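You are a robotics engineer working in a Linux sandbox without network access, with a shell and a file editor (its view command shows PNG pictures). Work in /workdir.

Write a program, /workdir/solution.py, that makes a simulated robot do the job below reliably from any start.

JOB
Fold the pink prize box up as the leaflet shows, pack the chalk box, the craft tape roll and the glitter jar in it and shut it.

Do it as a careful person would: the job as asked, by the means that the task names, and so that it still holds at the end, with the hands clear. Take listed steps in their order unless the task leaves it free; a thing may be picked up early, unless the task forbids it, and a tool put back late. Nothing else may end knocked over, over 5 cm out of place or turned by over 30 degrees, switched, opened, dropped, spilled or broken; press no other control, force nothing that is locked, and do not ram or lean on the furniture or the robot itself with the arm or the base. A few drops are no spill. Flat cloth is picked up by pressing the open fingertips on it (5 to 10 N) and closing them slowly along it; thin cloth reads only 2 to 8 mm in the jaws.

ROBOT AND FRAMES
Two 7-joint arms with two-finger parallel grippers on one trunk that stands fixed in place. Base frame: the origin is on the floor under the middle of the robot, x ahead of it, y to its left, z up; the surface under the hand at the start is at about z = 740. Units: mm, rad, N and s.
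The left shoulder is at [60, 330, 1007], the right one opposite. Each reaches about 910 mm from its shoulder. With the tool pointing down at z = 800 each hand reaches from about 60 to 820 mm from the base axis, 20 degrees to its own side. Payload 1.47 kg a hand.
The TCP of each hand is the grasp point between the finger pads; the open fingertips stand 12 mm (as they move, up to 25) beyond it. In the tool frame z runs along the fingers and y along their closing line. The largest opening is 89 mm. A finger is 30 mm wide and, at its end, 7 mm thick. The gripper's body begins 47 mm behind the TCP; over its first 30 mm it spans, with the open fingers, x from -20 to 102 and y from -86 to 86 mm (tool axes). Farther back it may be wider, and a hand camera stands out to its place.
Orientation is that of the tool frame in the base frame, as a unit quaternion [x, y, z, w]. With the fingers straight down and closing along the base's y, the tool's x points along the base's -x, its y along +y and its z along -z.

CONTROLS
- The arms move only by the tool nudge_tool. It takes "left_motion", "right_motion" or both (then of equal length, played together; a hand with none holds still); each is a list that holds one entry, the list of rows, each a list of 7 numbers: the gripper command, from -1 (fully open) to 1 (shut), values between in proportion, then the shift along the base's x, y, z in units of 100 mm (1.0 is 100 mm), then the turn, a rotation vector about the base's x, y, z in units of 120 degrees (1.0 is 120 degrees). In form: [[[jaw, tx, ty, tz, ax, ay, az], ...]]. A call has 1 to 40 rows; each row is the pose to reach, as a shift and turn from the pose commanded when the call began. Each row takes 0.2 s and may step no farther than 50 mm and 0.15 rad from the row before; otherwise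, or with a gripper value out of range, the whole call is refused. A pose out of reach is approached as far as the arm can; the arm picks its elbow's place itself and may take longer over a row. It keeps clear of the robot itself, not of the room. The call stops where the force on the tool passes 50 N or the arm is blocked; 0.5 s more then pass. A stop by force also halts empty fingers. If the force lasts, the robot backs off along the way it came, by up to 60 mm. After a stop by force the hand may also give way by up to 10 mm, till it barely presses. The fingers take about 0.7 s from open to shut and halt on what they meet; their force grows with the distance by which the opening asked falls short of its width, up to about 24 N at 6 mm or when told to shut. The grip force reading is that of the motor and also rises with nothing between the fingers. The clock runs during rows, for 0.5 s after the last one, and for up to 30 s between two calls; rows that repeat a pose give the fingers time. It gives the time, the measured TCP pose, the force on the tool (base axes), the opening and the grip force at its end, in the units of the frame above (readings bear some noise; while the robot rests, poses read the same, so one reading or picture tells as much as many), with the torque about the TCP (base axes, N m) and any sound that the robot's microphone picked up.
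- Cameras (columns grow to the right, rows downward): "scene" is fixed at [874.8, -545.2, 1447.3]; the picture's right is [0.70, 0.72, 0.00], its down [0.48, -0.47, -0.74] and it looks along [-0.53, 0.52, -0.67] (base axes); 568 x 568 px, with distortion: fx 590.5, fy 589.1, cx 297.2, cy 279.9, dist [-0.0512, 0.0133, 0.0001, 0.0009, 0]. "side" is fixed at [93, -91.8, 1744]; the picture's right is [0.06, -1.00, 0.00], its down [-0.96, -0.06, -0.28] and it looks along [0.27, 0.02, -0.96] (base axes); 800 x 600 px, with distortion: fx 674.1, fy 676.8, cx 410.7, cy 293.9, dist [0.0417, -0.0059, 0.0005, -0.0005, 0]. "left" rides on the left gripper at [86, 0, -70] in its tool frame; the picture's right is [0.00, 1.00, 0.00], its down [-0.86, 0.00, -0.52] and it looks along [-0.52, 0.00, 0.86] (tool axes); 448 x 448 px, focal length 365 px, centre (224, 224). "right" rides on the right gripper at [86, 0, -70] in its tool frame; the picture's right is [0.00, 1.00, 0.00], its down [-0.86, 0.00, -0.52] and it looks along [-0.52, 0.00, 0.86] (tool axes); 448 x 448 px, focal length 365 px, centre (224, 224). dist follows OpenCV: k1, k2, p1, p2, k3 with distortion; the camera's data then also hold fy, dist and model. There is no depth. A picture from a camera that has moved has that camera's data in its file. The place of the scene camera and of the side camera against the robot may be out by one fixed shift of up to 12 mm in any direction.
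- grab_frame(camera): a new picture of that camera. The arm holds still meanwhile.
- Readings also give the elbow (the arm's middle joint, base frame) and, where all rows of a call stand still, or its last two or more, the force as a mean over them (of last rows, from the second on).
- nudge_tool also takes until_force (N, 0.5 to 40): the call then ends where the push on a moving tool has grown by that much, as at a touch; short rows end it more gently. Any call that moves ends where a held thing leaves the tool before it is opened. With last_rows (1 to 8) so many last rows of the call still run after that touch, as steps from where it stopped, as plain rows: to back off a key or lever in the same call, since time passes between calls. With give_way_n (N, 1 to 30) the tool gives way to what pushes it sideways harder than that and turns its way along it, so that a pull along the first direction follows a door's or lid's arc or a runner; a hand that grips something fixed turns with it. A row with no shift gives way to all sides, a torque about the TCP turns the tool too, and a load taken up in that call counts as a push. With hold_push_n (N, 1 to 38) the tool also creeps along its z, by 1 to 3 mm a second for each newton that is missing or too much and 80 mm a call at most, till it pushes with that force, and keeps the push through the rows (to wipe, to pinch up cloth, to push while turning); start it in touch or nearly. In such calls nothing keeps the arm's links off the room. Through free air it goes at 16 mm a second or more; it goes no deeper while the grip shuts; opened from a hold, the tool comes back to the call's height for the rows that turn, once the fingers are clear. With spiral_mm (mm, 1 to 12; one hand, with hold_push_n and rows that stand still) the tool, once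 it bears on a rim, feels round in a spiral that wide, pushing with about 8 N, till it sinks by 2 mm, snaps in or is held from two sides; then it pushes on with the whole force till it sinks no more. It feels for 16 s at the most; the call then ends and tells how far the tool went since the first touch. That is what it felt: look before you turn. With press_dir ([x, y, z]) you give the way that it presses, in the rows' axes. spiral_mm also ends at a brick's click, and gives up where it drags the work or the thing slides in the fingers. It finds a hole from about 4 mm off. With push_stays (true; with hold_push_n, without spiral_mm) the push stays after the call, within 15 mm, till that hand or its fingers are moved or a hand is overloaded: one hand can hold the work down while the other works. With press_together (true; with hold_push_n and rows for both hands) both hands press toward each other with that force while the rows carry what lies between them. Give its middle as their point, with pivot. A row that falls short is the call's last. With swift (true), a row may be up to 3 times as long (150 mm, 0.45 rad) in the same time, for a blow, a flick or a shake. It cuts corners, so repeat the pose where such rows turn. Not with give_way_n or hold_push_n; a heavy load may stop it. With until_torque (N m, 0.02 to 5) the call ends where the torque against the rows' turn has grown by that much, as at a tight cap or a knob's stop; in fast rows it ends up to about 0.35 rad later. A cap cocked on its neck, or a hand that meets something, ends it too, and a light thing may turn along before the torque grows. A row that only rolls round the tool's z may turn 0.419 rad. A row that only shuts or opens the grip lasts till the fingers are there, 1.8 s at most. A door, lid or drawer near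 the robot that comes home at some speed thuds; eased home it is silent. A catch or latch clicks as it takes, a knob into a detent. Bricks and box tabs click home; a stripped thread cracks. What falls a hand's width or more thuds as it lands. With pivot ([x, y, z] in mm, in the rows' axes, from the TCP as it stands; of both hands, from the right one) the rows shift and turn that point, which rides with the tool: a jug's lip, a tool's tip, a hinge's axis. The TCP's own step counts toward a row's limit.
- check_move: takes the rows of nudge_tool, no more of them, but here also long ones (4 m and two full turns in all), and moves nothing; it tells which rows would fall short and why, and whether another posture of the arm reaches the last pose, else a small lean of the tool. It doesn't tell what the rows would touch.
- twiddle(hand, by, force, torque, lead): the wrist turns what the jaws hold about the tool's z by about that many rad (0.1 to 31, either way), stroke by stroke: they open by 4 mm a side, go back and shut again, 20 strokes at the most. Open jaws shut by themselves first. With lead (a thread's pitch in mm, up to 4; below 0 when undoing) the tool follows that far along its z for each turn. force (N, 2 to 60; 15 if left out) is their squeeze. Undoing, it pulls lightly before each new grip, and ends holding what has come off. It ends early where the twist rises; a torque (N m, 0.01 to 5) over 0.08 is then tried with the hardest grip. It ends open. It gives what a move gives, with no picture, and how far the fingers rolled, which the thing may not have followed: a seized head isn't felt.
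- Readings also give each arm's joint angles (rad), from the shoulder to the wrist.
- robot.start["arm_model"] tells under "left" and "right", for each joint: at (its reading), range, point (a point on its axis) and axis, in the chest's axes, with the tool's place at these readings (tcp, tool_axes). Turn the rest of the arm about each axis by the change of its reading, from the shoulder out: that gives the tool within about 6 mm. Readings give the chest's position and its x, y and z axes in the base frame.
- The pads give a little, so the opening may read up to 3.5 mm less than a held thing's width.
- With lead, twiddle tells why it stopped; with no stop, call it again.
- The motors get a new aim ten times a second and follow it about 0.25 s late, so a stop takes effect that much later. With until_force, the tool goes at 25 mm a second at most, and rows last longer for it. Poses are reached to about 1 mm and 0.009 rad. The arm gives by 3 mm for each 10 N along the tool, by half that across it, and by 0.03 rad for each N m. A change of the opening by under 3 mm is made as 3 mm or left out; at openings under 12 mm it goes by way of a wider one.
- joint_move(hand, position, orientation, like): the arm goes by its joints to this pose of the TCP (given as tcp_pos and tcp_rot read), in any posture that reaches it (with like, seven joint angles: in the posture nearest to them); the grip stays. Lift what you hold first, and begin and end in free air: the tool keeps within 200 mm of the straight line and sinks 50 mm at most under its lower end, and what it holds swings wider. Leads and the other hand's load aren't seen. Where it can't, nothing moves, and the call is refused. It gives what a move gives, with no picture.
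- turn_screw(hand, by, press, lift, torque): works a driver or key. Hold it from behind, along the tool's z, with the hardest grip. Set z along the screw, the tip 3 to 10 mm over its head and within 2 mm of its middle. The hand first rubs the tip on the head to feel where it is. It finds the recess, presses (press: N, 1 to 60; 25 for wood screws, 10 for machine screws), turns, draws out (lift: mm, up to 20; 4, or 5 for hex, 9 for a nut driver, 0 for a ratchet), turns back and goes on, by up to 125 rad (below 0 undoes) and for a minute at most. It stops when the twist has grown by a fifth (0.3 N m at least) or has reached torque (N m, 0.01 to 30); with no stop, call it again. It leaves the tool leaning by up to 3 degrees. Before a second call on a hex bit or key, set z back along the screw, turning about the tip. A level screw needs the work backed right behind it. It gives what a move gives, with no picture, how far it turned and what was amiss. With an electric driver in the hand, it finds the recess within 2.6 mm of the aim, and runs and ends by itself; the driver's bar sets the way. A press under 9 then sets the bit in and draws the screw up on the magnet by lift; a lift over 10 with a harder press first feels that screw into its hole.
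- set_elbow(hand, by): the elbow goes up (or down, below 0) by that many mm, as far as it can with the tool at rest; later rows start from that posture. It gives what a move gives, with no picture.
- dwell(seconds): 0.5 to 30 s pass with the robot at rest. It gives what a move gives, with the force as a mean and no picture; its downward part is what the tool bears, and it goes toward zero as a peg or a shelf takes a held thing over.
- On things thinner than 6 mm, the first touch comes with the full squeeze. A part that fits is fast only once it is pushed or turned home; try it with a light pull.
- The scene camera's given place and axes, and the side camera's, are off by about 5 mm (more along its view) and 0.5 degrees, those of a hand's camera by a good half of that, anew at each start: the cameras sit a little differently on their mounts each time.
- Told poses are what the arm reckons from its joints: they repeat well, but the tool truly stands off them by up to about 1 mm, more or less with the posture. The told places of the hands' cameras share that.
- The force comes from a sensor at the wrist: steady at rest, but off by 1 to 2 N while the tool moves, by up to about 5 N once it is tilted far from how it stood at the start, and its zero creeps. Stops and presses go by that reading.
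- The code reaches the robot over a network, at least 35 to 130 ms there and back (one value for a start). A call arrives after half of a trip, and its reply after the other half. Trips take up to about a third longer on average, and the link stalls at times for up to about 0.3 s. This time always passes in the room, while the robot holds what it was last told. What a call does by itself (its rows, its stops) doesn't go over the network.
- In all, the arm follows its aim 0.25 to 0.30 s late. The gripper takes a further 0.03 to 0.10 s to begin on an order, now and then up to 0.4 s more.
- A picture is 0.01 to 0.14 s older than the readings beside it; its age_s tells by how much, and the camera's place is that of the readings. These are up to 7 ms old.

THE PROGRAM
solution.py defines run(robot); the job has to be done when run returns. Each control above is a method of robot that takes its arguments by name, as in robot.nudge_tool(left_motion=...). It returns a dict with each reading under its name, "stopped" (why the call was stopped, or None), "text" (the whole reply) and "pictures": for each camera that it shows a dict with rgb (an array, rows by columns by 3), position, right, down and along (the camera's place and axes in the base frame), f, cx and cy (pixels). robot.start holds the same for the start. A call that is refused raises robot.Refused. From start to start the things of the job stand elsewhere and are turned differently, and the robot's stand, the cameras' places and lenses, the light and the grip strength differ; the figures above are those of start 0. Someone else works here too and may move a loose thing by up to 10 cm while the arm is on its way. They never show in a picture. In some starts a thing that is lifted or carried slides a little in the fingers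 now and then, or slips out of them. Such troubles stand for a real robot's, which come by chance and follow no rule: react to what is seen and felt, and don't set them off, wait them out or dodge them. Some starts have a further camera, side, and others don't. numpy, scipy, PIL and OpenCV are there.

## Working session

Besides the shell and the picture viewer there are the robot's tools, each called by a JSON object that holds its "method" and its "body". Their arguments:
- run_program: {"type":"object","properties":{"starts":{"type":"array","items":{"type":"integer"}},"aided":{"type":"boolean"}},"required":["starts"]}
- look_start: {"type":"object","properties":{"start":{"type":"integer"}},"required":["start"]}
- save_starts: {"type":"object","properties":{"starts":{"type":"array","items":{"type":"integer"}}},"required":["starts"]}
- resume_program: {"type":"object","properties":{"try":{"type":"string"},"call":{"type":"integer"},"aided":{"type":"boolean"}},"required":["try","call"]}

Start 0 reads:
t: 0.0
left_tcp_pos: [424.3, 185.1, 1013.0]
left_tcp_rot: [-0.001, 1.0, 0.0, 0.0]
left_contact_force: [0.0, 0.0, 0.0]
left_moment: [0.0, 0.0, 0.0]
left_gripper_width: 88.8
left_grip_force: 0.1
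left_joint angles: [0.674, -0.297, -0.262, 2.201, -0.08, 1.229, -2.691]
left_elbow: [39.0, 363.9, 1302.1]
right_tcp_pos: [442.2, -233.6, 1006.8]
right_tcp_rot: [-0.001, 1.0, 0.0, 0.0]
right_contact_force: [0.0, 0.0, 0.0]
right_moment: [0.0, 0.0, 0.0]
right_gripper_width: 88.8
right_grip_force: 0.1
right_joint angles: [1.6, -0.719, -1.054, 2.169, -0.618, 1.415, -2.356]
right_elbow: [111.1, -502.1, 1243.9]
chest position: [-0.1, 0.0, 1007.0]
chest axes: [[1.0, 0.0004, 0.0], [-0.0004, 1.0, 0.0], [0.0, 0.0, 1.0]]
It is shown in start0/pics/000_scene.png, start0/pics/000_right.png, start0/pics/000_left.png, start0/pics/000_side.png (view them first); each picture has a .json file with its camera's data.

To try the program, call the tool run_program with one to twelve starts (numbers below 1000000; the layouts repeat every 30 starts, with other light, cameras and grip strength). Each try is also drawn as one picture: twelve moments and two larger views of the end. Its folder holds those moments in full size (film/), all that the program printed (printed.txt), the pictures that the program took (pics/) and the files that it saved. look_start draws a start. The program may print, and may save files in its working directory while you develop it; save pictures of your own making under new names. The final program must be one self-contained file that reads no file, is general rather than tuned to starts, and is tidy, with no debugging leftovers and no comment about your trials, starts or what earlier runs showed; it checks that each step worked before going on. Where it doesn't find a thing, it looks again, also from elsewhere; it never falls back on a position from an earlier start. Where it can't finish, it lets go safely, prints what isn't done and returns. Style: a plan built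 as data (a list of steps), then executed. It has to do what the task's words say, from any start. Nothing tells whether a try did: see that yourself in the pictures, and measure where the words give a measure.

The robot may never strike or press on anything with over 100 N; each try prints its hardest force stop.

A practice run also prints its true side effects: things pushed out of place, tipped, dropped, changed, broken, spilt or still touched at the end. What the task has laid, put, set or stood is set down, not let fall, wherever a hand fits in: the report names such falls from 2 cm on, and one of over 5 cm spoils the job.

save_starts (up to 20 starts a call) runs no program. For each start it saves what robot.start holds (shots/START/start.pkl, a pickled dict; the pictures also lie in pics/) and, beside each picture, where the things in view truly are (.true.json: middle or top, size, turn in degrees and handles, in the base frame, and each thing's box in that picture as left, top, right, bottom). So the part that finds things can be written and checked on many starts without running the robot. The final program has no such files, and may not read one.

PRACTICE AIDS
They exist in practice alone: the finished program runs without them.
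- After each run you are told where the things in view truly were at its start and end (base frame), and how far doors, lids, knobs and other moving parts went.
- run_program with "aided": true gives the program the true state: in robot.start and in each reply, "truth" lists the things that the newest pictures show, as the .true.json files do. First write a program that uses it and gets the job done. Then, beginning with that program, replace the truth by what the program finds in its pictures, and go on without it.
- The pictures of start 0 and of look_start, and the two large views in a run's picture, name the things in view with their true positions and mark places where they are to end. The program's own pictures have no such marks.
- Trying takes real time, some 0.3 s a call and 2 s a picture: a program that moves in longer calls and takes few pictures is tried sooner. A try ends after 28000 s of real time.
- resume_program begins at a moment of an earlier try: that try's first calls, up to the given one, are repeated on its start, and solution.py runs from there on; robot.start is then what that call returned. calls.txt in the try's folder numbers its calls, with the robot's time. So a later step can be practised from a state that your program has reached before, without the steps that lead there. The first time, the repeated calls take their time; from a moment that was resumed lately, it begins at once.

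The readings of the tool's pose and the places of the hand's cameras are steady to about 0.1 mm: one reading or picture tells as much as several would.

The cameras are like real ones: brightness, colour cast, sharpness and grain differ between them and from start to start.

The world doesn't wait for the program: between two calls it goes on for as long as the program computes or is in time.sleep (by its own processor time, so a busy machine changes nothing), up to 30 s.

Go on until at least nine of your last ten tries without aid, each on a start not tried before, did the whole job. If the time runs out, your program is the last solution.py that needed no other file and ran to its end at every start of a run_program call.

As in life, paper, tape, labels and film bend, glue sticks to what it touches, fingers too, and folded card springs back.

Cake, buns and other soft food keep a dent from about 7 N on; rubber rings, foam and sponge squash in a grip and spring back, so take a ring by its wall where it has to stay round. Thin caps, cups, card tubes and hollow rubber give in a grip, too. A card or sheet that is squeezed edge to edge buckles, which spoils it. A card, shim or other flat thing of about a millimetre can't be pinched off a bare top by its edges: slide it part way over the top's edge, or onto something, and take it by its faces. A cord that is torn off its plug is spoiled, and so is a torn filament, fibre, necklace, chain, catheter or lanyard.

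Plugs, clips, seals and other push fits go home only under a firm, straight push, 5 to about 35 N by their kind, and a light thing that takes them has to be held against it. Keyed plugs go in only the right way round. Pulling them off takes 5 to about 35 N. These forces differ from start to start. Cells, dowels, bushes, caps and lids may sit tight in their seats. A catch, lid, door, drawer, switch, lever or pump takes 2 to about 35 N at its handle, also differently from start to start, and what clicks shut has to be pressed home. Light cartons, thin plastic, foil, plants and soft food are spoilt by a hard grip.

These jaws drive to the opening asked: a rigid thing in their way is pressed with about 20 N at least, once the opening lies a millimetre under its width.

```bash
cd /workdir; ls -laR . | head -60; nproc; free -g; python3 -c "import numpy, scipy, cv2, PIL; print(numpy.__version__, scipy.__version__, cv2.__version__, PIL.__version__)"; python3 --version
```

```text
.:
total 16
drwxr-xr-x  4 agent agent 4096 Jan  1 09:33 .
drwxr-xr-x 22 root  root  4096 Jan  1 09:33 ..
drwxr-xr-x  2 agent agent 4096 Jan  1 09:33 pics
drwxr-xr-x  3 agent agent 4096 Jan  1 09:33 start0

./pics:
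total 8
drwxr-xr-x 2 agent agent 4096 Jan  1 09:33 .
drwxr-xr-x 4 agent agent 4096 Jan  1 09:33 ..

./start0:
total 12
drwxr-xr-x 3 agent agent 4096 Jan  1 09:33 .
drwxr-xr-x 4 agent agent 4096 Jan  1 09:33 ..
drwxr-xr-x 2 agent agent 4096 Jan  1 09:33 pics

./start0/pics:
total 1556
drwxr-xr-x 2 agent agent   4096 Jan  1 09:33 .
drwxr-xr-x 3 agent agent   4096 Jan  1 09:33 ..
-rw-r--r-- 1 agent agent    192 Jan  1  1970 000_left.json
-rw-r--r-- 1 agent agent 256686 Jan  1  1970 000_left.png
-rw-r--r-- 1 agent agent    192 Jan  1  1970 000_right.json
-rw-r--r-- 1 agent agent 275581 Jan  1  1970 000_right.png
-rw-r--r-- 1 agent agent    274 Jan  1  1970 000_scene.json
-rw-r--r-- 1 agent agent 464484 Jan  1  1970 000_scene.png
-rw-r--r-- 1 agent agent    273 Jan  1  1970 000_side.json
-rw-r--r-- 1 agent agent 562978 Jan  1  1970 000_side.png
2
               total        used        free      shared  buff/cache   available
Mem:               3           0           3           0           0           3
Swap:              0           0           0
2.3.5 1.16.1 4.12.0 12.3.0
Python 3.13.15
```

View /workdir/start0/pics/000_scene.png

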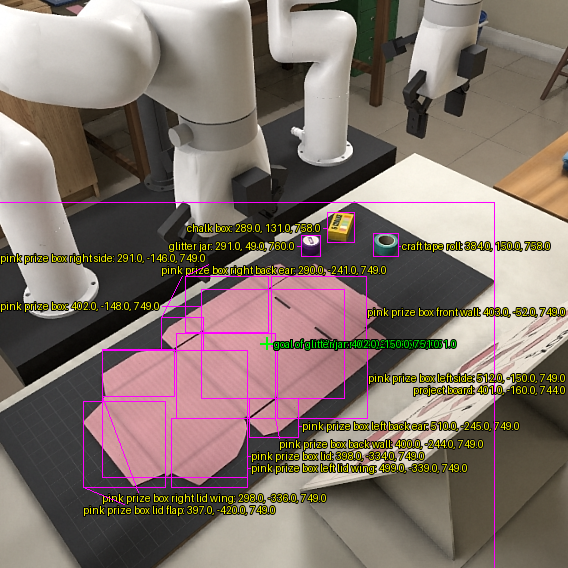

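View /workdir/start0/pics/000_side.png

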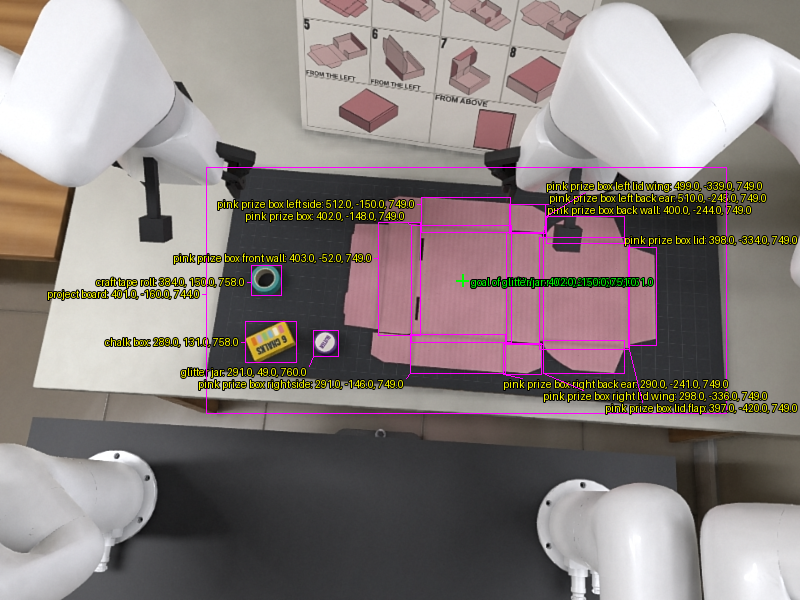

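View /workdir/start0/pics/000_left.png

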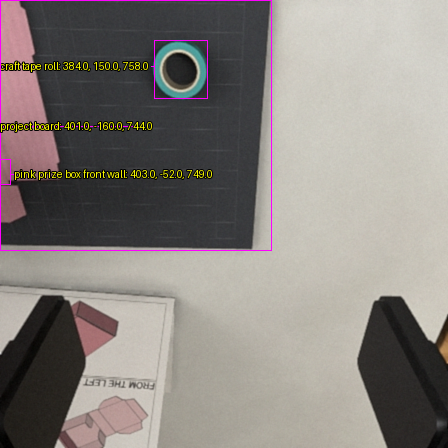

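View /workdir/start0/pics/000_right.png

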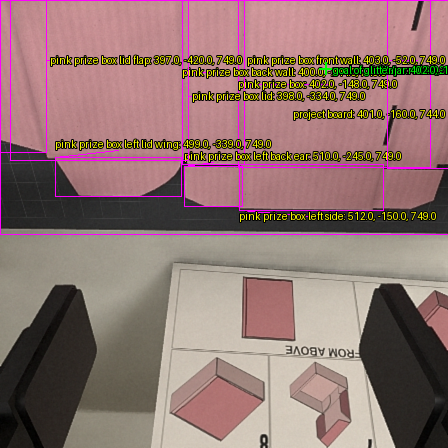

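{"method": "save_starts", "body": {"starts": [0,1,2,3,4,5,6,7,8,9,10,11,12,13,14,15,16,17,18,19]}}

```text
shots/0: start.pkl, pics/000_scene.true.json, pics/000_right.true.json, pics/000_left.true.json, pics/000_side.true.json
shots/1: start.pkl, pics/000_scene.true.json, pics/000_right.true.json, pics/000_left.true.json, pics/000_side.true.json
shots/2: start.pkl, pics/000_scene.true.json, pics/000_right.true.json, pics/000_left.true.json, pics/000_side.true.json
shots/3: start.pkl, pics/000_scene.true.json, pics/000_right.true.json, pics/000_left.true.json, pics/000_side.true.json
shots/4: start.pkl, pics/000_scene.true.json, pics/000_right.true.json, pics/000_left.true.json, pics/000_side.true.json
shots/5: start.pkl, pics/000_scene.true.json, pics/000_right.true.json, pics/000_left.true.json, pics/000_side.true.json
shots/6: start.pkl, pics/000_scene.true.json, pics/000_right.true.json, pics/000_left.true.json, pics/000_side.true.json
shots/7: start.pkl, pics/000_scene.true.json, pics/000_right.true.json, pics/000_left.true.json, pics/000_side.true.json
shots/8: start.pkl, pics/000_scene.true.json, pics/000_right.true.json, pics/000_left.true.json, pics/000_side.true.json
shots/9: start.pkl, pics/000_scene.true.json, pics/000_right.true.json, pics/000_left.true.json, pics/000_side.true.json
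shots/10: start.pkl, pics/000_scene.true.json, pics/000_right.true.json, pics/000_left.true.json, pics/000_side.true.json
shots/11: start.pkl, pics/000_scene.true.json, pics/000_right.true.json, pics/000_left.true.json, pics/000_side.true.json
shots/12: start.pkl, pics/000_scene.true.json, pics/000_right.true.json, pics/000_left.true.json, pics/000_side.true.json
shots/13: start.pkl, pics/000_scene.true.json, pics/000_right.true.json, pics/000_left.true.json, pics/000_side.true.json
shots/14: start.pkl, pics/000_scene.true.json, pics/000_right.true.json, pics/000_left.true.json, pics/000_side.true.json
shots/15: start.pkl, pics/000_scene.true.json, pics/000_right.true.json, pics/000_left.true.json, pics/000_side.true.json
shots/16: start.pkl, pics/000_scene.true.json, pics/000_right.true.json, pics/000_left.true.json, pics/000_side.true.json
shots/17: start.pkl, pics/000_scene.true.json, pics/000_right.true.json, pics/000_left.true.json, pics/000_side.true.json
shots/18: start.pkl, pics/000_scene.true.json, pics/000_right.true.json, pics/000_left.true.json, pics/000_side.true.json
shots/19: start.pkl, pics/000_scene.true.json, pics/000_right.true.json, pics/000_left.true.json, pics/000_side.true.json
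```

```bash
cd /workdir; cat start0/pics/*.json; ls shots shots/0 shots/0/pics
```

```text
{"position": [337.6, 185.2, 1082.9], "right": [-0.0012, 1.0, 0.0005], "down": [0.8566, 0.0007, 0.5159], "along": [0.5159, 0.001, -0.8566], "f": 364.7, "cx": 224.0, "cy": 224.0, "age_s": 0.036}{"position": [356.0, -233.7, 1076.1], "right": [-0.0006, 1.0, 0.0006], "down": [0.8566, 0.0002, 0.516], "along": [0.516, 0.0008, -0.8566], "f": 364.7, "cx": 224.0, "cy": 224.0, "age_s": 0.049}{"position": [874.8, -545.2, 1447.3], "right": [0.6969, 0.7172, 0.0], "down": [0.4818, -0.4682, -0.7407], "along": [-0.5312, 0.5162, -0.6718], "f": 590.5, "cx": 297.2, "cy": 279.9, "fy": 589.1, "dist": [-0.0512, 0.0133, 0.0001, 0.0009, 0], "model": "radial", "age_s": 0.025}{"position": [93.0, -91.8, 1744.0], "right": [0.0634, -0.998, 0.0], "down": [-0.9594, -0.0609, -0.2754], "along": [0.2749, 0.0175, -0.9613], "f": 674.1, "cx": 410.7, "cy": 293.9, "fy": 676.8, "dist": [0.0417, -0.0059, 0.0005, -0.0005, 0], "model": "radial", "age_s": 0.025}shots:
0
1
10
11
12
13
14
15
16
17
18
19
2
3
4
5
6
7
8
9

shots/0:
pics
start.pkl

shots/0/pics:
000_left.json
000_left.png
000_left.true.json
000_right.json
000_right.png
000_right.true.json
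000_scene.json
000_scene.png
000_scene.true.json
000_side.json
000_side.png
000_side.true.json
```

```bash
cd /workdir; cat shots/0/pics/000_side.true.json; echo; python3 -c "
import pickle
d=pickle.load(open('shots/0/start.pkl','rb'))
for k,v in d.items():
    if k=='pictures':
        for c,p in v.items(): print(c,{a:(b if a!='rgb' else b.shape) for a,b in p.items()})
    else: print(k,repr(v))
"
```

```text
{"time_s": 0.0, "things": [{"name": "pink prize box", "centre": [402.0, -148.0, 749.0], "size": [173.0, 143.0, 3.0], "yaw": 179.0, "tilt": 0, "foot_top_z": [748.0, 751.0], "box": [411, 225, 511, 342]}, {"name": "chalk box", "centre": [289.0, 131.0, 758.0], "size": [62.0, 36.0, 20.0], "yaw": 120.0, "tilt": 0, "foot_top_z": [748.0, 768.0], "box": [245, 321, 296, 362]}, {"name": "pink prize box inside", "top": [402.0, -150.0, 751.0], "size": [146.0, 106.0], "yaw": 179.0}, {"name": "craft tape roll", "centre": [384.0, 150.0, 758.0], "size": [42.0, 42.0, 20.0], "yaw": -35.0, "tilt": 0, "foot_top_z": [748.0, 768.0], "box": [251, 265, 281, 295]}, {"name": "glitter jar", "centre": [291.0, 49.0, 760.0], "size": [34.0, 34.0, 24.0], "yaw": 150.0, "tilt": 0, "foot_top_z": [748.0, 772.0], "box": [313, 330, 338, 356]}, {"name": "pink prize box back wall", "centre": [400.0, -244.0, 749.0], "moves": "turns", "axis": [-1.0, 0.02, 0.0], "pivot": [400.0, -220.0, 749.0], "now": -0.0, "shut_open": [90.0, 0.0], "box": [506, 232, 543, 344]}, {"name": "pink prize box left back ear", "centre": [510.0, -245.0, 749.0], "handles": [[500.0, -265.0, 749.0]], "moves": "turns", "axis": [-1.0, 0.02, 0.0], "pivot": [512.0, -218.0, 749.0], "now": 0.0, "shut_open": [90.0, 0.0], "box": [509, 204, 545, 233]}, {"name": "project board", "centre": [401.0, -160.0, 744.0], "size": [760.0, 330.0, 8.0], "yaw":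 -91.0, "tilt": 0, "foot_top_z": [740.0, 748.0], "box": [206, 167, 726, 413]}, {"name": "pink prize box left side", "centre": [512.0, -150.0, 749.0], "moves": "turns", "axis": [-0.02, -1.0, 0.0], "pivot": [488.0, -150.0, 749.0], "now": 0.0, "shut_open": [90.0, 0.0], "box": [421, 197, 510, 232]}, {"name": "pink prize box lid", "centre": [398.0, -334.0, 749.0], "moves": "turns", "axis": [-1.0, 0.02, 0.0], "pivot": [400.0, -268.0, 749.0], "now": 0.0, "shut_open": [90.0, 0.0], "box": [539, 237, 629, 349]}, {"name": "pink prize box left lid wing", "centre": [499.0, -339.0, 749.0], "handles": [[512.0, -350.0, 749.0]], "moves": "turns", "axis": [-0.02, -1.0, 0.0], "pivot": [480.0, -336.0, 749.0], "now": 0.0, "shut_open": [90.0, 0.0], "box": [546, 216, 624, 243]}, {"name": "pink prize box right back ear", "centre": [290.0, -241.0, 749.0], "handles": [[293.0, -262.0, 749.0]], "moves": "turns", "axis": [-1.0, 0.02, 0.0], "pivot": [289.0, -214.0, 749.0], "now": 0.0, "shut_open": [90.0, 0.0], "box": [503, 343, 541, 374]}, {"name": "pink prize box right side", "centre": [291.0, -146.0, 749.0], "moves": "turns", "axis": [0.02, 1.0, 0.0], "pivot": [315.0, -147.0, 749.0], "now": 0.0, "shut_open": [90.0, 0.0], "box": [410, 334, 505, 373]}, {"name": "pink prize box right lid wing", "centre": [298.0, -336.0, 749.0], "handles": [[284.0, -346.0, 749.0]], "moves": "turns", "axis": [0.02, 1.0, 0.0], "pivot": [317.0, -333.0, 749.0], "now": 0.0, "shut_open": [90.0, 0.0], "box": [543, 340, 624, 373]}, {"name": "pink prize box front wall", "centre": [403.0, -52.0, 749.0], "moves": "turns", "axis": [1.0, -0.02, 0.0], "pivot": [403.0, -76.0, 749.0], "now": -0.0, "shut_open": [90.0, 0.0], "box": [378, 222, 420, 335]}, {"name": "pink prize box lid flap", "centre": [397.0, -420.0, 749.0], "handles": [[397.0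, -433.0, 749.0]], "moves": "turns", "axis": [-1.0, 0.02, 0.0], "pivot": [397.0, -401.0, 749.0], "now": 0.0, "shut_open": [90.0, 0.0], "box": [628, 247, 656, 345]}]}
stopped None
text 't: 0.0\nleft_tcp_pos: [424.3, 185.1, 1013.0]\nleft_tcp_rot: [-0.001, 1.0, 0.0, 0.0]\nleft_contact_force: [0.0, 0.0, 0.0]\nleft_moment: [0.0, 0.0, 0.0]\nleft_gripper_width: 88.8\nleft_grip_force: 0.1\nleft_joint angles: [0.674, -0.297, -0.262, 2.201, -0.08, 1.229, -2.691]\nleft_elbow: [39.0, 363.9, 1302.1]\nright_tcp_pos: [442.2, -233.6, 1006.8]\nright_tcp_rot: [-0.001, 1.0, 0.0, 0.0]\nright_contact_force: [0.0, 0.0, 0.0]\nright_moment: [0.0, 0.0, 0.0]\nright_gripper_width: 88.8\nright_grip_force: 0.1\nright_joint angles: [1.6, -0.719, -1.054, 2.169, -0.618, 1.415, -2.356]\nright_elbow: [111.1, -502.1, 1243.9]\nchest position: [-0.1, 0.0, 1007.0]\nchest axes: [[1.0, 0.0004, 0.0], [-0.0004, 1.0, 0.0], [0.0, 0.0, 1.0]]'
t 0.0
left_tcp_pos [424.3, 185.1, 1013.0]
left_tcp_rot [-0.001, 1.0, 0.0, 0.0]
left_contact_force [0.0, 0.0, 0.0]
left_moment [0.0, 0.0, 0.0]
left_gripper_width 88.8
left_grip_force 0.1
left_joint angles [0.674, -0.297, -0.262, 2.201, -0.08, 1.229, -2.691]
left_elbow [39.0, 363.9, 1302.1]
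right_tcp_pos [442.2, -233.6, 1006.8]
right_tcp_rot [-0.001, 1.0, 0.0, 0.0]
right_contact_force [0.0, 0.0, 0.0]
right_moment [0.0, 0.0, 0.0]
right_gripper_width 88.8
right_grip_force 0.1
right_joint angles [1.6, -0.719, -1.054, 2.169, -0.618, 1.415, -2.356]
right_elbow [111.1, -502.1, 1243.9]
chest position [-0.1, 0.0, 1007.0]
chest axes [[1.0, 0.0004, 0.0], [-0.0004, 1.0, 0.0], [0.0, 0.0, 1.0]]
scene {'position': array([ 874.8, -545.2, 1447.3]), 'right': array([0.6969, 0.7172, 0.    ]), 'down': array([ 0.4818, -0.4682, -0.7407]), 'along': array([-0.5312,  0.5162, -0.6718]), 'f': 590.5, 'cx': 297.2, 'cy': 279.9, 'fy': 589.1, 'dist': array([-0.0512,  0.0133,  0.0001,  0.0009,  0.    ]), 'model': 'radial', 'age_s': 0.025, 'rgb': (568, 568, 3)}
right {'position': array([ 356. , -233.7, 1076.1]), 'right': array([-6.e-04,  1.e+00,  6.e-04]), 'down': array([8.566e-01, 2.000e-04, 5.160e-01]), 'along': array([ 5.160e-01,  8.000e-04, -8.566e-01]), 'f': 364.7, 'cx': 224.0, 'cy': 224.0, 'age_s': 0.049, 'rgb': (448, 448, 3)}
left {'position': array([ 337.6,  185.2, 1082.9]), 'right': array([-1.2e-03,  1.0e+00,  5.0e-04]), 'down': array([8.566e-01, 7.000e-04, 5.159e-01]), 'along': array([ 0.5159,  0.001 , -0.8566]), 'f': 364.7, 'cx': 224.0, 'cy': 224.0, 'age_s': 0.036, 'rgb': (448, 448, 3)}
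side {'position': array([  93. ,  -91.8, 1744. ]), 'right': array([ 0.0634, -0.998 ,  0.    ]), 'down': array([-0.9594, -0.0609, -0.2754]), 'along': array([ 0.2749,  0.0175, -0.9613]), 'f': 674.1, 'cx': 410.7, 'cy': 293.9, 'fy': 676.8, 'dist': array([ 0.0417, -0.0059,  0.0005, -0.0005,  0.    ]), 'model': 'radial', 'age_s': 0.025, 'rgb': (600, 800, 3)}
arm_model {'left': {'at': [0.67405, -0.29618, -0.26232, 2.20051, -0.07994, 1.22906, -2.69095], 'range': [[-3.05433, 3.05433], [-2.02458, 2.05949], [-3.05433, 3.05433], [-0.05236, 3.15905], [-3.05433, 3.05433], [-1.65806, 3.10669], [-3.05433, 3.05433]], 'point': [[60.0, 330.0, 0.0], [60.0, 330.0, 0.0], [-6.8, 383.4, 280.2], [39.6, 363.7, 295.0], [356.2, 217.8, 252.9], [356.2, 217.8, 252.9], [424.6, 184.8, 155.9]], 'axis': [[0.0, 0.0, -1.0], [0.6242, 0.7813, 0.0], [0.228, -0.1822, -0.9565], [0.4091, 0.9094, -0.0757], [-0.8484, 0.4096, 0.3355], [0.4346, 0.9006, -0.0004], [0.0006, 0.0002, 1.0]], 'slides': [False, False, False, False, False, False, False], 'tcp': [424.5, 184.7, 6.1], 'tool_axes': [[-1.0, -0.001, 0.0006], [-0.001, 1.0, -0.0002], [-0.0006, -0.0002, -1.0]]}, 'right': {'at': [1.59977, -0.7196, -1.05418, 2.16979, -0.61854, 1.41581, -2.35637], 'range': [[-3.05433, 3.05433], [-2.02458, 2.05949], [-3.05433, 3.05433], [-0.05236, 3.15905], [-3.05433, 3.05433], [-1.65806, 3.10669], [-3.05433, 3.05433]], 'point': [[60.0, -330.0, 0.0], [60.0, -330.0, 0.0], [65.6, -523.0, 220.4], [110.7, -502.2, 237.4], [388.5, -287.7, 246.7], [388.5, -287.7, 246.7], [442.2, -233.9, 149.6]], 'axis': [[0.0, 0.0, 1.0], [-0.9996, -0.0291, 0.0], [0.0192, -0.6588, 0.7521], [-0.5127, 0.6393, 0.5731], [0.6981, 0.699, -0.1552], [-0.7075, 0.7067, 0.0003], [-0.0007, -0.0003, -1.0]], 'slides': [False, False, False, False, False, False, False], 'tcp': [442.0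, -234.0, -0.2], 'tool_axes': [[-1.0, -0.0007, 0.0007], [-0.0007, 1.0, -0.0003], [-0.0007, -0.0003, -1.0]]}}
```

View /workdir/shots/0/pics/000_side.png

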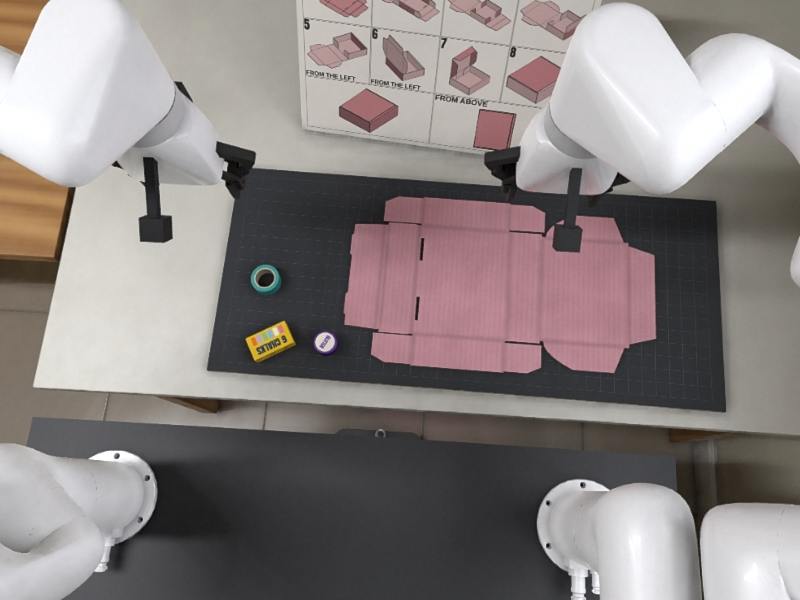

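View /workdir/shots/0/pics/000_scene.png

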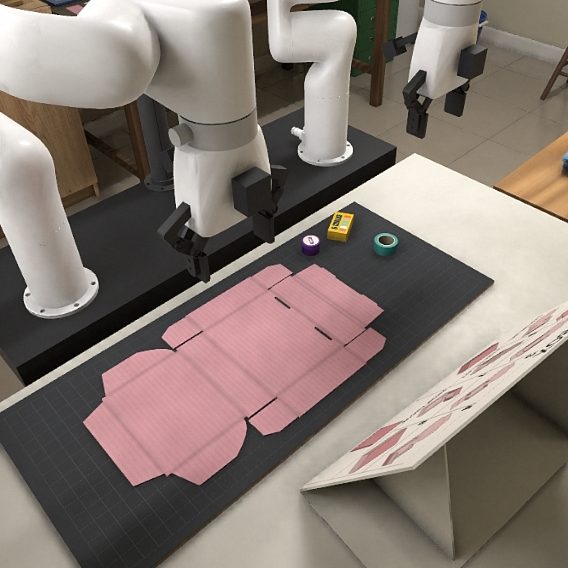

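```bash
cd /workdir; mkdir -p dev; cat > dev/summ.py <<'E'
import json,glob,pickle,os
for s in sorted(int(x) for x in os.listdir('shots')):
    th={}
    for f in glob.glob(f'shots/{s}/pics/*.true.json'):
        for t in json.load(open(f))['things']: th[t['name']]=t
    d=pickle.load(open(f'shots/{s}/start.pkl','rb'))
    print('---',s,list(d['pictures']),d['left_tcp_pos'],d['right_tcp_pos'],d['chest position'])
    for n,t in th.items():
        if 'size' in t: print('   ',n,t.get('centre',t.get('top')),t['size'],t['yaw'],t.get('foot_top_z'))
E
python3 dev/summ.py
```

```text
--- 0 ['scene', 'right', 'left', 'side'] [424.3, 185.1, 1013.0] [442.2, -233.6, 1006.8] [-0.1, 0.0, 1007.0]
    pink prize box [402.0, -148.0, 749.0] [173.0, 143.0, 3.0] 179.0 [748.0, 751.0]
    chalk box [289.0, 131.0, 758.0] [62.0, 36.0, 20.0] 120.0 [748.0, 768.0]
    pink prize box inside [402.0, -150.0, 751.0] [146.0, 106.0] 179.0 None
    craft tape roll [384.0, 150.0, 758.0] [42.0, 42.0, 20.0] -35.0 [748.0, 768.0]
    glitter jar [291.0, 49.0, 760.0] [34.0, 34.0, 24.0] 150.0 [748.0, 772.0]
    project board [401.0, -160.0, 744.0] [760.0, 330.0, 8.0] -91.0 [740.0, 748.0]
--- 1 ['scene', 'right', 'left', 'side'] [453.2, 95.1, 1037.6] [403.0, -226.2, 1077.3] [-0.0, 0.1, 1006.8]
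    pink prize box [523.0, -214.0, 749.0] [173.0, 143.0, 3.0] 176.0 [748.0, 751.0]
    chalk box [562.0, 198.0, 758.0] [62.0, 36.0, 20.0] 138.0 [748.0, 768.0]
    pink prize box inside [523.0, -216.0, 751.0] [146.0, 106.0] 176.0 None
    craft tape roll [613.0, 76.0, 758.0] [42.0, 42.0, 20.0] 156.0 [748.0, 768.0]
    glitter jar [350.0, 37.0, 760.0] [34.0, 34.0, 24.0] -173.0 [748.0, 772.0]
    project board [510.0, -155.0, 744.0] [760.0, 330.0, 8.0] -90.0 [740.0, 748.0]
--- 2 ['scene', 'right', 'left', 'side'] [416.7, 201.4, 1077.7] [476.8, -118.9, 1038.5] [-0.2, 0.0, 1007.0]
    pink prize box [396.0, -124.0, 749.0] [173.0, 143.0, 3.0] 180.0 [748.0, 751.0]
    chalk box [515.0, 174.0, 758.0] [62.0, 36.0, 20.0] 118.0 [748.0, 768.0]
    pink prize box inside [396.0, -125.0, 751.0] [146.0, 106.0] 180.0 None
    craft tape roll [307.0, 162.0, 758.0] [42.0, 42.0, 20.0] 30.0 [748.0, 768.0]
    glitter jar [495.0, 100.0, 760.0] [34.0, 34.0, 24.0] 178.0 [748.0, 772.0]
    project board [396.0, -135.0, 744.0] [760.0, 330.0, 8.0] -90.0 [740.0, 748.0]
    prize box leaflet [733.0, -95.0, 873.0] [420.0, 193.0, 265.0] -81.0 [740.0, 1005.0]
--- 3 ['scene', 'right', 'left', 'side'] [424.5, 184.2, 1017.9] [421.3, -190.6, 1080.6] [-0.1, 0.1, 1006.9]
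    pink prize box [410.0, -143.0, 749.0] [173.0, 143.0, 3.0] -180.0 [748.0, 751.0]
    chalk box [258.0, 32.0, 758.0] [62.0, 36.0, 20.0] 54.0 [748.0, 768.0]
    pink prize box inside [410.0, -145.0, 751.0] [146.0, 106.0] -180.0 None
    craft tape roll [433.0, 175.0, 758.0] [42.0, 42.0, 20.0] -52.0 [748.0, 768.0]
    glitter jar [525.0, 134.0, 760.0] [34.0, 34.0, 24.0] 33.0 [748.0, 772.0]
    project board [410.0, -155.0, 744.0] [760.0, 330.0, 8.0] -90.0 [740.0, 748.0]
--- 4 ['scene', 'right', 'left', 'side'] [377.0, 105.4, 1064.0] [435.6, -285.1, 1030.8] [0.1, 0.1, 1006.9]
    pink prize box [447.0, -219.0, 749.0] [173.0, 143.0, 3.0] -179.0 [748.0, 751.0]
    chalk box [414.0, 27.0, 758.0] [62.0, 36.0, 20.0] 100.0 [748.0, 768.0]
    pink prize box inside [447.0, -220.0, 751.0] [146.0, 106.0] -179.0 None
    craft tape roll [552.0, 96.0, 758.0] [42.0, 42.0, 20.0] -15.0 [748.0, 768.0]
    glitter jar [542.0, -15.0, 760.0] [34.0, 34.0, 24.0] -131.0 [748.0, 772.0]
    project board [447.0, -230.0, 744.0] [760.0, 330.0, 8.0] -89.0 [740.0, 748.0]
--- 5 ['scene', 'right', 'left', 'side'] [422.5, 189.7, 1072.1] [408.7, -217.2, 1064.3] [-0.1, 0.1, 1007.1]
    pink prize box [490.0, -159.0, 749.0] [173.0, 143.0, 3.0] -180.0 [748.0, 751.0]
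    chalk box [511.0, 147.0, 758.0] [62.0, 36.0, 20.0] 178.0 [748.0, 768.0]
    pink prize box inside [490.0, -160.0, 751.0] [146.0, 106.0] -180.0 None
    craft tape roll [622.0, 100.0, 758.0] [42.0, 42.0, 20.0] -104.0 [748.0, 768.0]
    glitter jar [345.0, 89.0, 760.0] [34.0, 34.0, 24.0] -145.0 [748.0, 772.0]
    project board [490.0, -170.0, 744.0] [760.0, 330.0, 8.0] -90.0 [740.0, 748.0]
--- 6 ['scene', 'right', 'left', 'side'] [410.0, 214.0, 1043.1] [380.8, -92.5, 1068.2] [0.1, 0.0, 1007.1]
    pink prize box [410.0, -93.0, 749.0] [173.0, 143.0, 3.0] 180.0 [748.0, 751.0]
    chalk box [462.0, 210.0, 758.0] [62.0, 36.0, 20.0] 153.0 [748.0, 768.0]
    pink prize box inside [410.0, -95.0, 751.0] [146.0, 106.0] 180.0 None
    craft tape roll [275.0, 74.0, 758.0] [42.0, 42.0, 20.0] -143.0 [748.0, 768.0]
    glitter jar [571.0, 183.0, 760.0] [34.0, 34.0, 24.0] -80.0 [748.0, 772.0]
    project board [410.0, -105.0, 744.0] [760.0, 330.0, 8.0] -90.0 [740.0, 748.0]
--- 7 ['scene', 'right', 'left', 'side'] [472.7, 249.0, 1017.9] [425.1, -182.8, 1077.9] [-0.0, 0.2, 1007.0]
    pink prize box [460.0, -93.0, 749.0] [173.0, 143.0, 3.0] -180.0 [748.0, 751.0]
    chalk box [296.0, 118.0, 758.0] [62.0, 36.0, 20.0] -79.0 [748.0, 768.0]
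    pink prize box inside [460.0, -95.0, 751.0] [146.0, 106.0] -180.0 None
    craft tape roll [573.0, 70.0, 758.0] [42.0, 42.0, 20.0] 111.0 [748.0, 768.0]
    glitter jar [416.0, 237.0, 760.0] [34.0, 34.0, 24.0] 119.0 [748.0, 772.0]
    project board [460.0, -105.0, 744.0] [760.0, 330.0, 8.0] -90.0 [740.0, 748.0]
--- 8 ['scene', 'right', 'left', 'side'] [442.4, 136.3, 1021.8] [389.1, -250.6, 1064.2] [0.1, -0.2, 1007.1]
    pink prize box [403.0, -157.0, 749.0] [173.0, 143.0, 3.0] -180.0 [748.0, 751.0]
    chalk box [478.0, 74.0, 758.0] [62.0, 36.0, 20.0] 98.0 [748.0, 768.0]
    pink prize box inside [403.0, -159.0, 751.0] [146.0, 106.0] -180.0 None
    craft tape roll [247.0, 32.0, 758.0] [42.0, 42.0, 20.0] -98.0 [748.0, 768.0]
    glitter jar [552.0, 128.0, 760.0] [34.0, 34.0, 24.0] -54.0 [748.0, 772.0]
    project board [403.0, -169.0, 744.0] [760.0, 330.0, 8.0] -90.0 [740.0, 748.0]
--- 9 ['scene', 'right', 'left', 'side'] [472.6, 250.2, 985.5] [437.1, -151.8, 998.6] [-0.0, 0.1, 1006.9]
    pink prize box [439.0, -172.0, 749.0] [173.0, 143.0, 3.0] 179.0 [748.0, 751.0]
    chalk box [515.0, 191.0, 758.0] [62.0, 36.0, 20.0] -95.0 [748.0, 768.0]
    pink prize box inside [439.0, -174.0, 751.0] [146.0, 106.0] 179.0 None
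    craft tape roll [399.0, 220.0, 758.0] [42.0, 42.0, 20.0] 90.0 [748.0, 768.0]
    glitter jar [327.0, 74.0, 760.0] [34.0, 34.0, 24.0] 84.0 [748.0, 772.0]
    project board [456.0, -138.0, 744.0] [760.0, 330.0, 8.0] -90.0 [740.0, 748.0]
--- 10 ['scene', 'right', 'left', 'side'] [386.2, 65.3, 1064.6] [423.1, -324.6, 1004.3] [0.1, -0.0, 1007.0]
    pink prize box [468.0, -257.0, 749.0] [173.0, 143.0, 3.0] 176.0 [748.0, 751.0]
    chalk box [307.0, -60.0, 758.0] [62.0, 36.0, 20.0] -148.0 [748.0, 768.0]
    pink prize box inside [468.0, -259.0, 751.0] [146.0, 106.0] 176.0 None
    craft tape roll [534.0, 40.0, 758.0] [42.0, 42.0, 20.0] -40.0 [748.0, 768.0]
    glitter jar [323.0, 34.0, 760.0] [34.0, 34.0, 24.0] -166.0 [748.0, 772.0]
    project board [460.0, -255.0, 744.0] [760.0, 330.0, 8.0] -90.0 [740.0, 748.0]
--- 11 ['scene', 'right', 'left', 'side'] [450.6, 108.5, 1040.3] [474.1, -304.2, 1013.2] [-0.1, 0.1, 1007.1]
    pink prize box [395.0, -231.0, 749.0] [173.0, 143.0, 3.0] 179.0 [748.0, 751.0]
    chalk box [323.0, 91.0, 758.0] [62.0, 36.0, 20.0] -79.0 [748.0, 768.0]
    pink prize box inside [395.0, -233.0, 751.0] [146.0, 106.0] 179.0 None
    craft tape roll [262.0, -48.0, 758.0] [42.0, 42.0, 20.0] -149.0 [748.0, 768.0]
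    glitter jar [554.0, 63.0, 760.0] [34.0, 34.0, 24.0] -156.0 [748.0, 772.0]
    project board [394.0, -243.0, 744.0] [760.0, 330.0, 8.0] -91.0 [740.0, 748.0]
--- 12 ['scene', 'right', 'left', 'side'] [379.6, 95.6, 1083.6] [474.0, -338.8, 1048.4] [0.1, -0.0, 1007.1]
    pink prize box [444.0, -216.0, 749.0] [173.0, 143.0, 3.0] 180.0 [748.0, 751.0]
    chalk box [590.0, 22.0, 758.0] [62.0, 36.0, 20.0] 1.0 [748.0, 768.0]
    pink prize box inside [444.0, -218.0, 751.0] [146.0, 106.0] 180.0 None
    craft tape roll [305.0, -17.0, 758.0] [42.0, 42.0, 20.0] -114.0 [748.0, 768.0]
    glitter jar [330.0, 90.0, 760.0] [34.0, 34.0, 24.0] -168.0 [748.0, 772.0]
    project board [444.0, -228.0, 744.0] [760.0, 330.0, 8.0] -90.0 [740.0, 748.0]
    prize box leaflet [727.0, -269.0, 873.0] [420.0, 193.0, 265.0] -89.0 [740.0, 1005.0]
--- 13 ['scene', 'right', 'left', 'side'] [373.8, 116.4, 1075.9] [414.4, -205.6, 1028.7] [-0.1, -0.1, 1007.0]
    pink prize box [452.0, -142.0, 749.0] [173.0, 143.0, 3.0] 179.0 [748.0, 751.0]
    chalk box [355.0, 156.0, 758.0] [62.0, 36.0, 20.0] 149.0 [748.0, 768.0]
    pink prize box inside [452.0, -144.0, 751.0] [146.0, 106.0] 179.0 None
    craft tape roll [614.0, 106.0, 758.0] [42.0, 42.0, 20.0] -6.0 [748.0, 768.0]
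    glitter jar [488.0, 120.0, 760.0] [34.0, 34.0, 24.0] -91.0 [748.0, 772.0]
    project board [452.0, -154.0, 744.0] [760.0, 330.0, 8.0] -91.0 [740.0, 748.0]
--- 14 ['scene', 'right', 'left', 'side'] [410.6, 214.0, 1065.0] [417.4, -200.5, 1041.6] [-0.1, 0.1, 1007.0]
    pink prize box [445.0, -125.0, 749.0] [173.0, 143.0, 3.0] 180.0 [748.0, 751.0]
    chalk box [534.0, 168.0, 758.0] [62.0, 36.0, 20.0] -177.0 [748.0, 768.0]
    pink prize box inside [445.0, -127.0, 751.0] [146.0, 106.0] 180.0 None
    craft tape roll [391.0, 149.0, 758.0] [42.0, 42.0, 20.0] 178.0 [748.0, 768.0]
    glitter jar [573.0, 47.0, 760.0] [34.0, 34.0, 24.0] -47.0 [748.0, 772.0]
    project board [445.0, -137.0, 744.0] [760.0, 330.0, 8.0] -90.0 [740.0, 748.0]
--- 15 ['scene', 'right', 'left', 'side'] [425.9, 180.9, 1031.4] [564.7, -223.1, 988.4] [0.1, -0.1, 1007.1]
    pink prize box [404.0, -141.0, 749.0] [173.0, 143.0, 3.0] -180.0 [748.0, 751.0]
    chalk box [376.0, 191.0, 758.0] [62.0, 36.0, 20.0] -45.0 [748.0, 768.0]
    pink prize box inside [404.0, -143.0, 751.0] [146.0, 106.0] -180.0 None
    craft tape roll [513.0, 60.0, 758.0] [42.0, 42.0, 20.0] -50.0 [748.0, 768.0]
    glitter jar [264.0, 39.0, 760.0] [34.0, 34.0, 24.0] -16.0 [748.0, 772.0]
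    prize box leaflet [743.0, -130.0, 873.0] [420.0, 193.0, 265.0] -87.0 [740.0, 1005.0]
    project board [404.0, -153.0, 744.0] [760.0, 330.0, 8.0] -90.0 [740.0, 748.0]
--- 16 ['scene', 'right', 'left', 'side'] [434.5, 159.1, 1015.4] [422.5, -188.1, 1030.1] [0.1, -0.0, 1006.9]
    pink prize box [410.0, -143.0, 749.0] [173.0, 143.0, 3.0] -180.0 [748.0, 751.0]
    chalk box [284.0, 96.0, 758.0] [62.0, 36.0, 20.0] -175.0 [748.0, 768.0]
    pink prize box inside [410.0, -145.0, 751.0] [146.0, 106.0] -180.0 None
    craft tape roll [253.0, 157.0, 758.0] [42.0, 42.0, 20.0] 174.0 [748.0, 768.0]
    glitter jar [464.0, 73.0, 760.0] [34.0, 34.0, 24.0] -38.0 [748.0, 772.0]
    project board [410.0, -155.0, 744.0] [760.0, 330.0, 8.0] -90.0 [740.0, 748.0]
--- 17 ['scene', 'right', 'left', 'side'] [476.0, 242.7, 1016.0] [469.2, -217.2, 1006.4] [-0.0, 0.1, 1007.1]
    pink prize box [399.0, -143.0, 749.0] [173.0, 143.0, 3.0] -180.0 [748.0, 751.0]
    chalk box [341.0, 180.0, 758.0] [62.0, 36.0, 20.0] 46.0 [748.0, 768.0]
    pink prize box inside [399.0, -144.0, 751.0] [146.0, 106.0] -180.0 None
    craft tape roll [264.0, 89.0, 758.0] [42.0, 42.0, 20.0] 45.0 [748.0, 768.0]
    glitter jar [554.0, 116.0, 760.0] [34.0, 34.0, 24.0] 1.0 [748.0, 772.0]
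    project board [399.0, -154.0, 744.0] [760.0, 330.0, 8.0] -90.0 [740.0, 748.0]
--- 18 ['scene', 'right', 'left', 'side'] [364.4, 285.8, 1090.2] [446.7, -118.3, 1016.4] [0.1, -0.0, 1006.9]
    pink prize box [391.0, -80.0, 749.0] [173.0, 143.0, 3.0] 179.0 [748.0, 751.0]
    chalk box [485.0, 241.0, 758.0] [62.0, 36.0, 20.0] 56.0 [748.0, 768.0]
    pink prize box inside [391.0, -81.0, 751.0] [146.0, 106.0] 179.0 None
    craft tape roll [256.0, 92.0, 758.0] [42.0, 42.0, 20.0] 66.0 [748.0, 768.0]
    glitter jar [336.0, 148.0, 760.0] [34.0, 34.0, 24.0] -19.0 [748.0, 772.0]
    project board [391.0, -91.0, 744.0] [760.0, 330.0, 8.0] -91.0 [740.0, 748.0]
--- 19 ['scene', 'right', 'left', 'side'] [424.0, 184.6, 1064.0] [430.9, -167.8, 1026.3] [0.0, 0.2, 1007.1]
    pink prize box [410.0, -143.0, 749.0] [173.0, 143.0, 3.0] -180.0 [748.0, 751.0]
    chalk box [546.0, 96.0, 758.0] [62.0, 36.0, 20.0] -4.0 [748.0, 768.0]
    pink prize box inside [410.0, -145.0, 751.0] [146.0, 106.0] -180.0 None
    craft tape roll [453.0, 152.0, 758.0] [42.0, 42.0, 20.0] -96.0 [748.0, 768.0]
    glitter jar [247.0, 112.0, 760.0] [34.0, 34.0, 24.0] -16.0 [748.0, 772.0]
    project board [410.0, -155.0, 744.0] [760.0, 330.0, 8.0] -90.0 [740.0, 748.0]
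```

{"method": "save_starts", "body": {"starts": [20,21,22,23,24,25,26,27,28,29]}}

```text
shots/20: start.pkl, pics/000_scene.true.json, pics/000_right.true.json, pics/000_left.true.json, pics/000_side.true.json
shots/21: start.pkl, pics/000_scene.true.json, pics/000_right.true.json, pics/000_left.true.json, pics/000_side.true.json
shots/22: start.pkl, pics/000_scene.true.json, pics/000_right.true.json, pics/000_left.true.json, pics/000_side.true.json
shots/23: start.pkl, pics/000_scene.true.json, pics/000_right.true.json, pics/000_left.true.json, pics/000_side.true.json
shots/24: start.pkl, pics/000_scene.true.json, pics/000_right.true.json, pics/000_left.true.json, pics/000_side.true.json
shots/25: start.pkl, pics/000_scene.true.json, pics/000_right.true.json, pics/000_left.true.json, pics/000_side.true.json
shots/26: start.pkl, pics/000_scene.true.json, pics/000_right.true.json, pics/000_left.true.json, pics/000_side.true.json
shots/27: start.pkl, pics/000_scene.true.json, pics/000_right.true.json, pics/000_left.true.json, pics/000_side.true.json
shots/28: start.pkl, pics/000_scene.true.json, pics/000_right.true.json, pics/000_left.true.json, pics/000_side.true.json
shots/29: start.pkl, pics/000_scene.true.json, pics/000_right.true.json, pics/000_left.true.json, pics/000_side.true.json
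```

```bash
cd /workdir; python3 dev/summ.py | sed -n '/--- 20/,$p' | grep -v inside; cat > dev/mont.py <<'E'
import sys
from PIL import Image, ImageDraw
def mont(files,out,cols,w,labels=None):
    ims=[Image.open(f).convert('RGB') for f in files]
    h=int(w*ims[0].height/ims[0].width)
    rows=(len(ims)+cols-1)//cols
    M=Image.new('RGB',(cols*w,rows*h))
    for i,im in enumerate(ims):
        t=im.resize((w,h),Image.LANCZOS)
        ImageDraw.Draw(t).text((3,3),labels[i] if labels else files[i][-32:],fill=(255,255,0))
        M.paste(t,((i%cols)*w,(i//cols)*h))
    M.save(out)
if __name__=='__main__':
    mont(sys.argv[4:],sys.argv[1],int(sys.argv[2]),int(sys.argv[3]))
E
python3 dev/mont.py dev/m1.png 4 480 $(for i in 1 2 3 4 5 6 7 8 9 10 11 12; do echo shots/$i/pics/000_side.png; done)
python3 dev/mont.py dev/m2.png 4 450 $(for i in 1 2 3 4 5 6 7 8 9 10 11 12; do echo shots/$i/pics/000_scene.png; done)
```

```text
--- 20 ['scene', 'right', 'left', 'side'] [424.9, 183.4, 1080.6] [406.9, -220.4, 1078.7] [0.0, -0.2, 1006.8]
    pink prize box [398.0, -139.0, 749.0] [173.0, 143.0, 3.0] 180.0 [748.0, 751.0]
    chalk box [339.0, 70.0, 758.0] [62.0, 36.0, 20.0] 165.0 [748.0, 768.0]
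    craft tape roll [482.0, 170.0, 758.0] [42.0, 42.0, 20.0] -143.0 [748.0, 768.0]
    glitter jar [471.0, 63.0, 760.0] [34.0, 34.0, 24.0] 98.0 [748.0, 772.0]
    project board [398.0, -151.0, 744.0] [760.0, 330.0, 8.0] -90.0 [740.0, 748.0]
--- 21 ['scene', 'right', 'left', 'side'] [442.3, 135.8, 1062.0] [437.5, -151.1, 1015.4] [0.1, -0.1, 1006.7]
    pink prize box [460.0, -143.0, 749.0] [173.0, 143.0, 3.0] -180.0 [748.0, 751.0]
    chalk box [313.0, 140.0, 758.0] [62.0, 36.0, 20.0] -163.0 [748.0, 768.0]
    craft tape roll [492.0, 79.0, 758.0] [42.0, 42.0, 20.0] -70.0 [748.0, 768.0]
    glitter jar [574.0, 149.0, 760.0] [34.0, 34.0, 24.0] 51.0 [748.0, 772.0]
    project board [460.0, -155.0, 744.0] [760.0, 330.0, 8.0] -90.0 [740.0, 748.0]
--- 22 ['scene', 'right', 'left', 'side'] [431.8, 165.3, 1010.5] [423.9, -186.2, 1047.3] [0.0, -0.1, 1006.8]
    pink prize box [460.0, -143.0, 749.0] [173.0, 143.0, 3.0] -180.0 [748.0, 751.0]
    chalk box [305.0, 123.0, 758.0] [62.0, 36.0, 20.0] 3.0 [748.0, 768.0]
    craft tape roll [426.0, 189.0, 758.0] [42.0, 42.0, 20.0] 67.0 [748.0, 768.0]
    glitter jar [585.0, 59.0, 760.0] [34.0, 34.0, 24.0] -169.0 [748.0, 772.0]
    project board [460.0, -155.0, 744.0] [760.0, 330.0, 8.0] -90.0 [740.0, 748.0]
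--- 23 ['scene', 'right', 'left', 'side'] [453.0, 94.3, 986.5] [397.9, -236.9, 1068.9] [0.0, 0.1, 1006.8]
    pink prize box [401.0, -213.0, 749.0] [173.0, 143.0, 3.0] -179.0 [748.0, 751.0]
    chalk box [333.0, 63.0, 758.0] [62.0, 36.0, 20.0] -83.0 [748.0, 768.0]
    craft tape roll [408.0, 133.0, 758.0] [42.0, 42.0, 20.0] 74.0 [748.0, 768.0]
    glitter jar [498.0, 8.0, 760.0] [34.0, 34.0, 24.0] -94.0 [748.0, 772.0]
    project board [401.0, -225.0, 744.0] [760.0, 330.0, 8.0] -89.0 [740.0, 748.0]
--- 24 ['scene', 'right', 'left', 'side'] [423.7, 185.5, 1019.7] [430.7, -169.9, 1072.7] [0.1, 0.1, 1007.2]
    pink prize box [460.0, -143.0, 749.0] [173.0, 143.0, 3.0] -180.0 [748.0, 751.0]
    chalk box [523.0, 181.0, 758.0] [62.0, 36.0, 20.0] 110.0 [748.0, 768.0]
    craft tape roll [443.0, 130.0, 758.0] [42.0, 42.0, 20.0] 61.0 [748.0, 768.0]
    glitter jar [303.0, 55.0, 760.0] [34.0, 34.0, 24.0] -103.0 [748.0, 772.0]
    project board [460.0, -155.0, 744.0] [760.0, 330.0, 8.0] -90.0 [740.0, 748.0]
--- 25 ['scene', 'right', 'left', 'side'] [482.3, 123.7, 1009.5] [579.8, -302.4, 1005.5] [-0.2, -0.1, 1006.9]
    pink prize box [446.0, -175.0, 749.0] [173.0, 143.0, 3.0] 180.0 [748.0, 751.0]
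    chalk box [590.0, 120.0, 758.0] [62.0, 36.0, 20.0] -105.0 [748.0, 768.0]
    craft tape roll [449.0, 169.0, 758.0] [42.0, 42.0, 20.0] 141.0 [748.0, 768.0]
    glitter jar [312.0, 53.0, 760.0] [34.0, 34.0, 24.0] -107.0 [748.0, 772.0]
    project board [446.0, -187.0, 744.0] [760.0, 330.0, 8.0] -90.0 [740.0, 748.0]
--- 26 ['scene', 'right', 'left', 'side'] [435.9, 294.0, 1033.7] [453.6, -90.9, 1011.2] [0.3, -0.1, 1006.8]
    pink prize box [390.0, -72.0, 749.0] [173.0, 143.0, 3.0] 180.0 [748.0, 751.0]
    chalk box [395.0, 232.0, 758.0] [62.0, 36.0, 20.0] -165.0 [748.0, 768.0]
    craft tape roll [559.0, 173.0, 757.0] [42.0, 42.0, 20.0] -97.0 [739.0, 776.0]
    glitter jar [499.0, 186.0, 760.0] [34.0, 34.0, 24.0] 100.0 [748.0, 772.0]
    project board [390.0, -84.0, 744.0] [760.0, 330.0, 8.0] -90.0 [740.0, 748.0]
--- 27 ['scene', 'right', 'left', 'side'] [471.3, 250.5, 1009.9] [441.8, -220.4, 1008.4] [0.1, 0.1, 1007.0]
    pink prize box [450.0, -97.0, 749.0] [173.0, 143.0, 3.0] -179.0 [748.0, 751.0]
    chalk box [532.0, 142.0, 758.0] [62.0, 36.0, 20.0] -74.0 [748.0, 768.0]
    craft tape roll [401.0, 135.0, 758.0] [42.0, 42.0, 20.0] 145.0 [748.0, 768.0]
    glitter jar [314.0, 74.0, 760.0] [34.0, 34.0, 24.0] -159.0 [748.0, 772.0]
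    project board [450.0, -109.0, 744.0] [760.0, 330.0, 8.0] -89.0 [740.0, 748.0]
--- 28 ['scene', 'right', 'left', 'side'] [446.0, 288.7, 1033.6] [381.6, -88.0, 1075.9] [0.0, 0.1, 1007.0]
    pink prize box [417.0, -77.0, 749.0] [173.0, 143.0, 3.0] 178.0 [748.0, 751.0]
    chalk box [531.0, 219.0, 758.0] [62.0, 36.0, 20.0] 125.0 [748.0, 768.0]
    craft tape roll [447.0, 227.0, 758.0] [42.0, 42.0, 20.0] 8.0 [748.0, 768.0]
    glitter jar [434.0, 137.0, 760.0] [34.0, 34.0, 24.0] 164.0 [748.0, 772.0]
    project board [439.0, -129.0, 744.0] [760.0, 330.0, 8.0] -90.0 [740.0, 748.0]
--- 29 ['scene', 'right', 'left', 'side'] [425.8, 181.2, 1056.0] [422.3, -189.5, 1054.6] [0.1, -0.2, 1007.2]
    pink prize box [405.0, -141.0, 749.0] [173.0, 143.0, 3.0] -179.0 [748.0, 751.0]
    chalk box [301.0, 137.0, 758.0] [62.0, 36.0, 20.0] 38.0 [748.0, 768.0]
    craft tape roll [522.0, 178.0, 758.0] [42.0, 42.0, 20.0] 62.0 [748.0, 768.0]
    glitter jar [409.0, 102.0, 760.0] [34.0, 34.0, 24.0] -143.0 [748.0, 772.0]
    project board [405.0, -152.0, 744.0] [760.0, 330.0, 8.0] -89.0 [740.0, 748.0]
```

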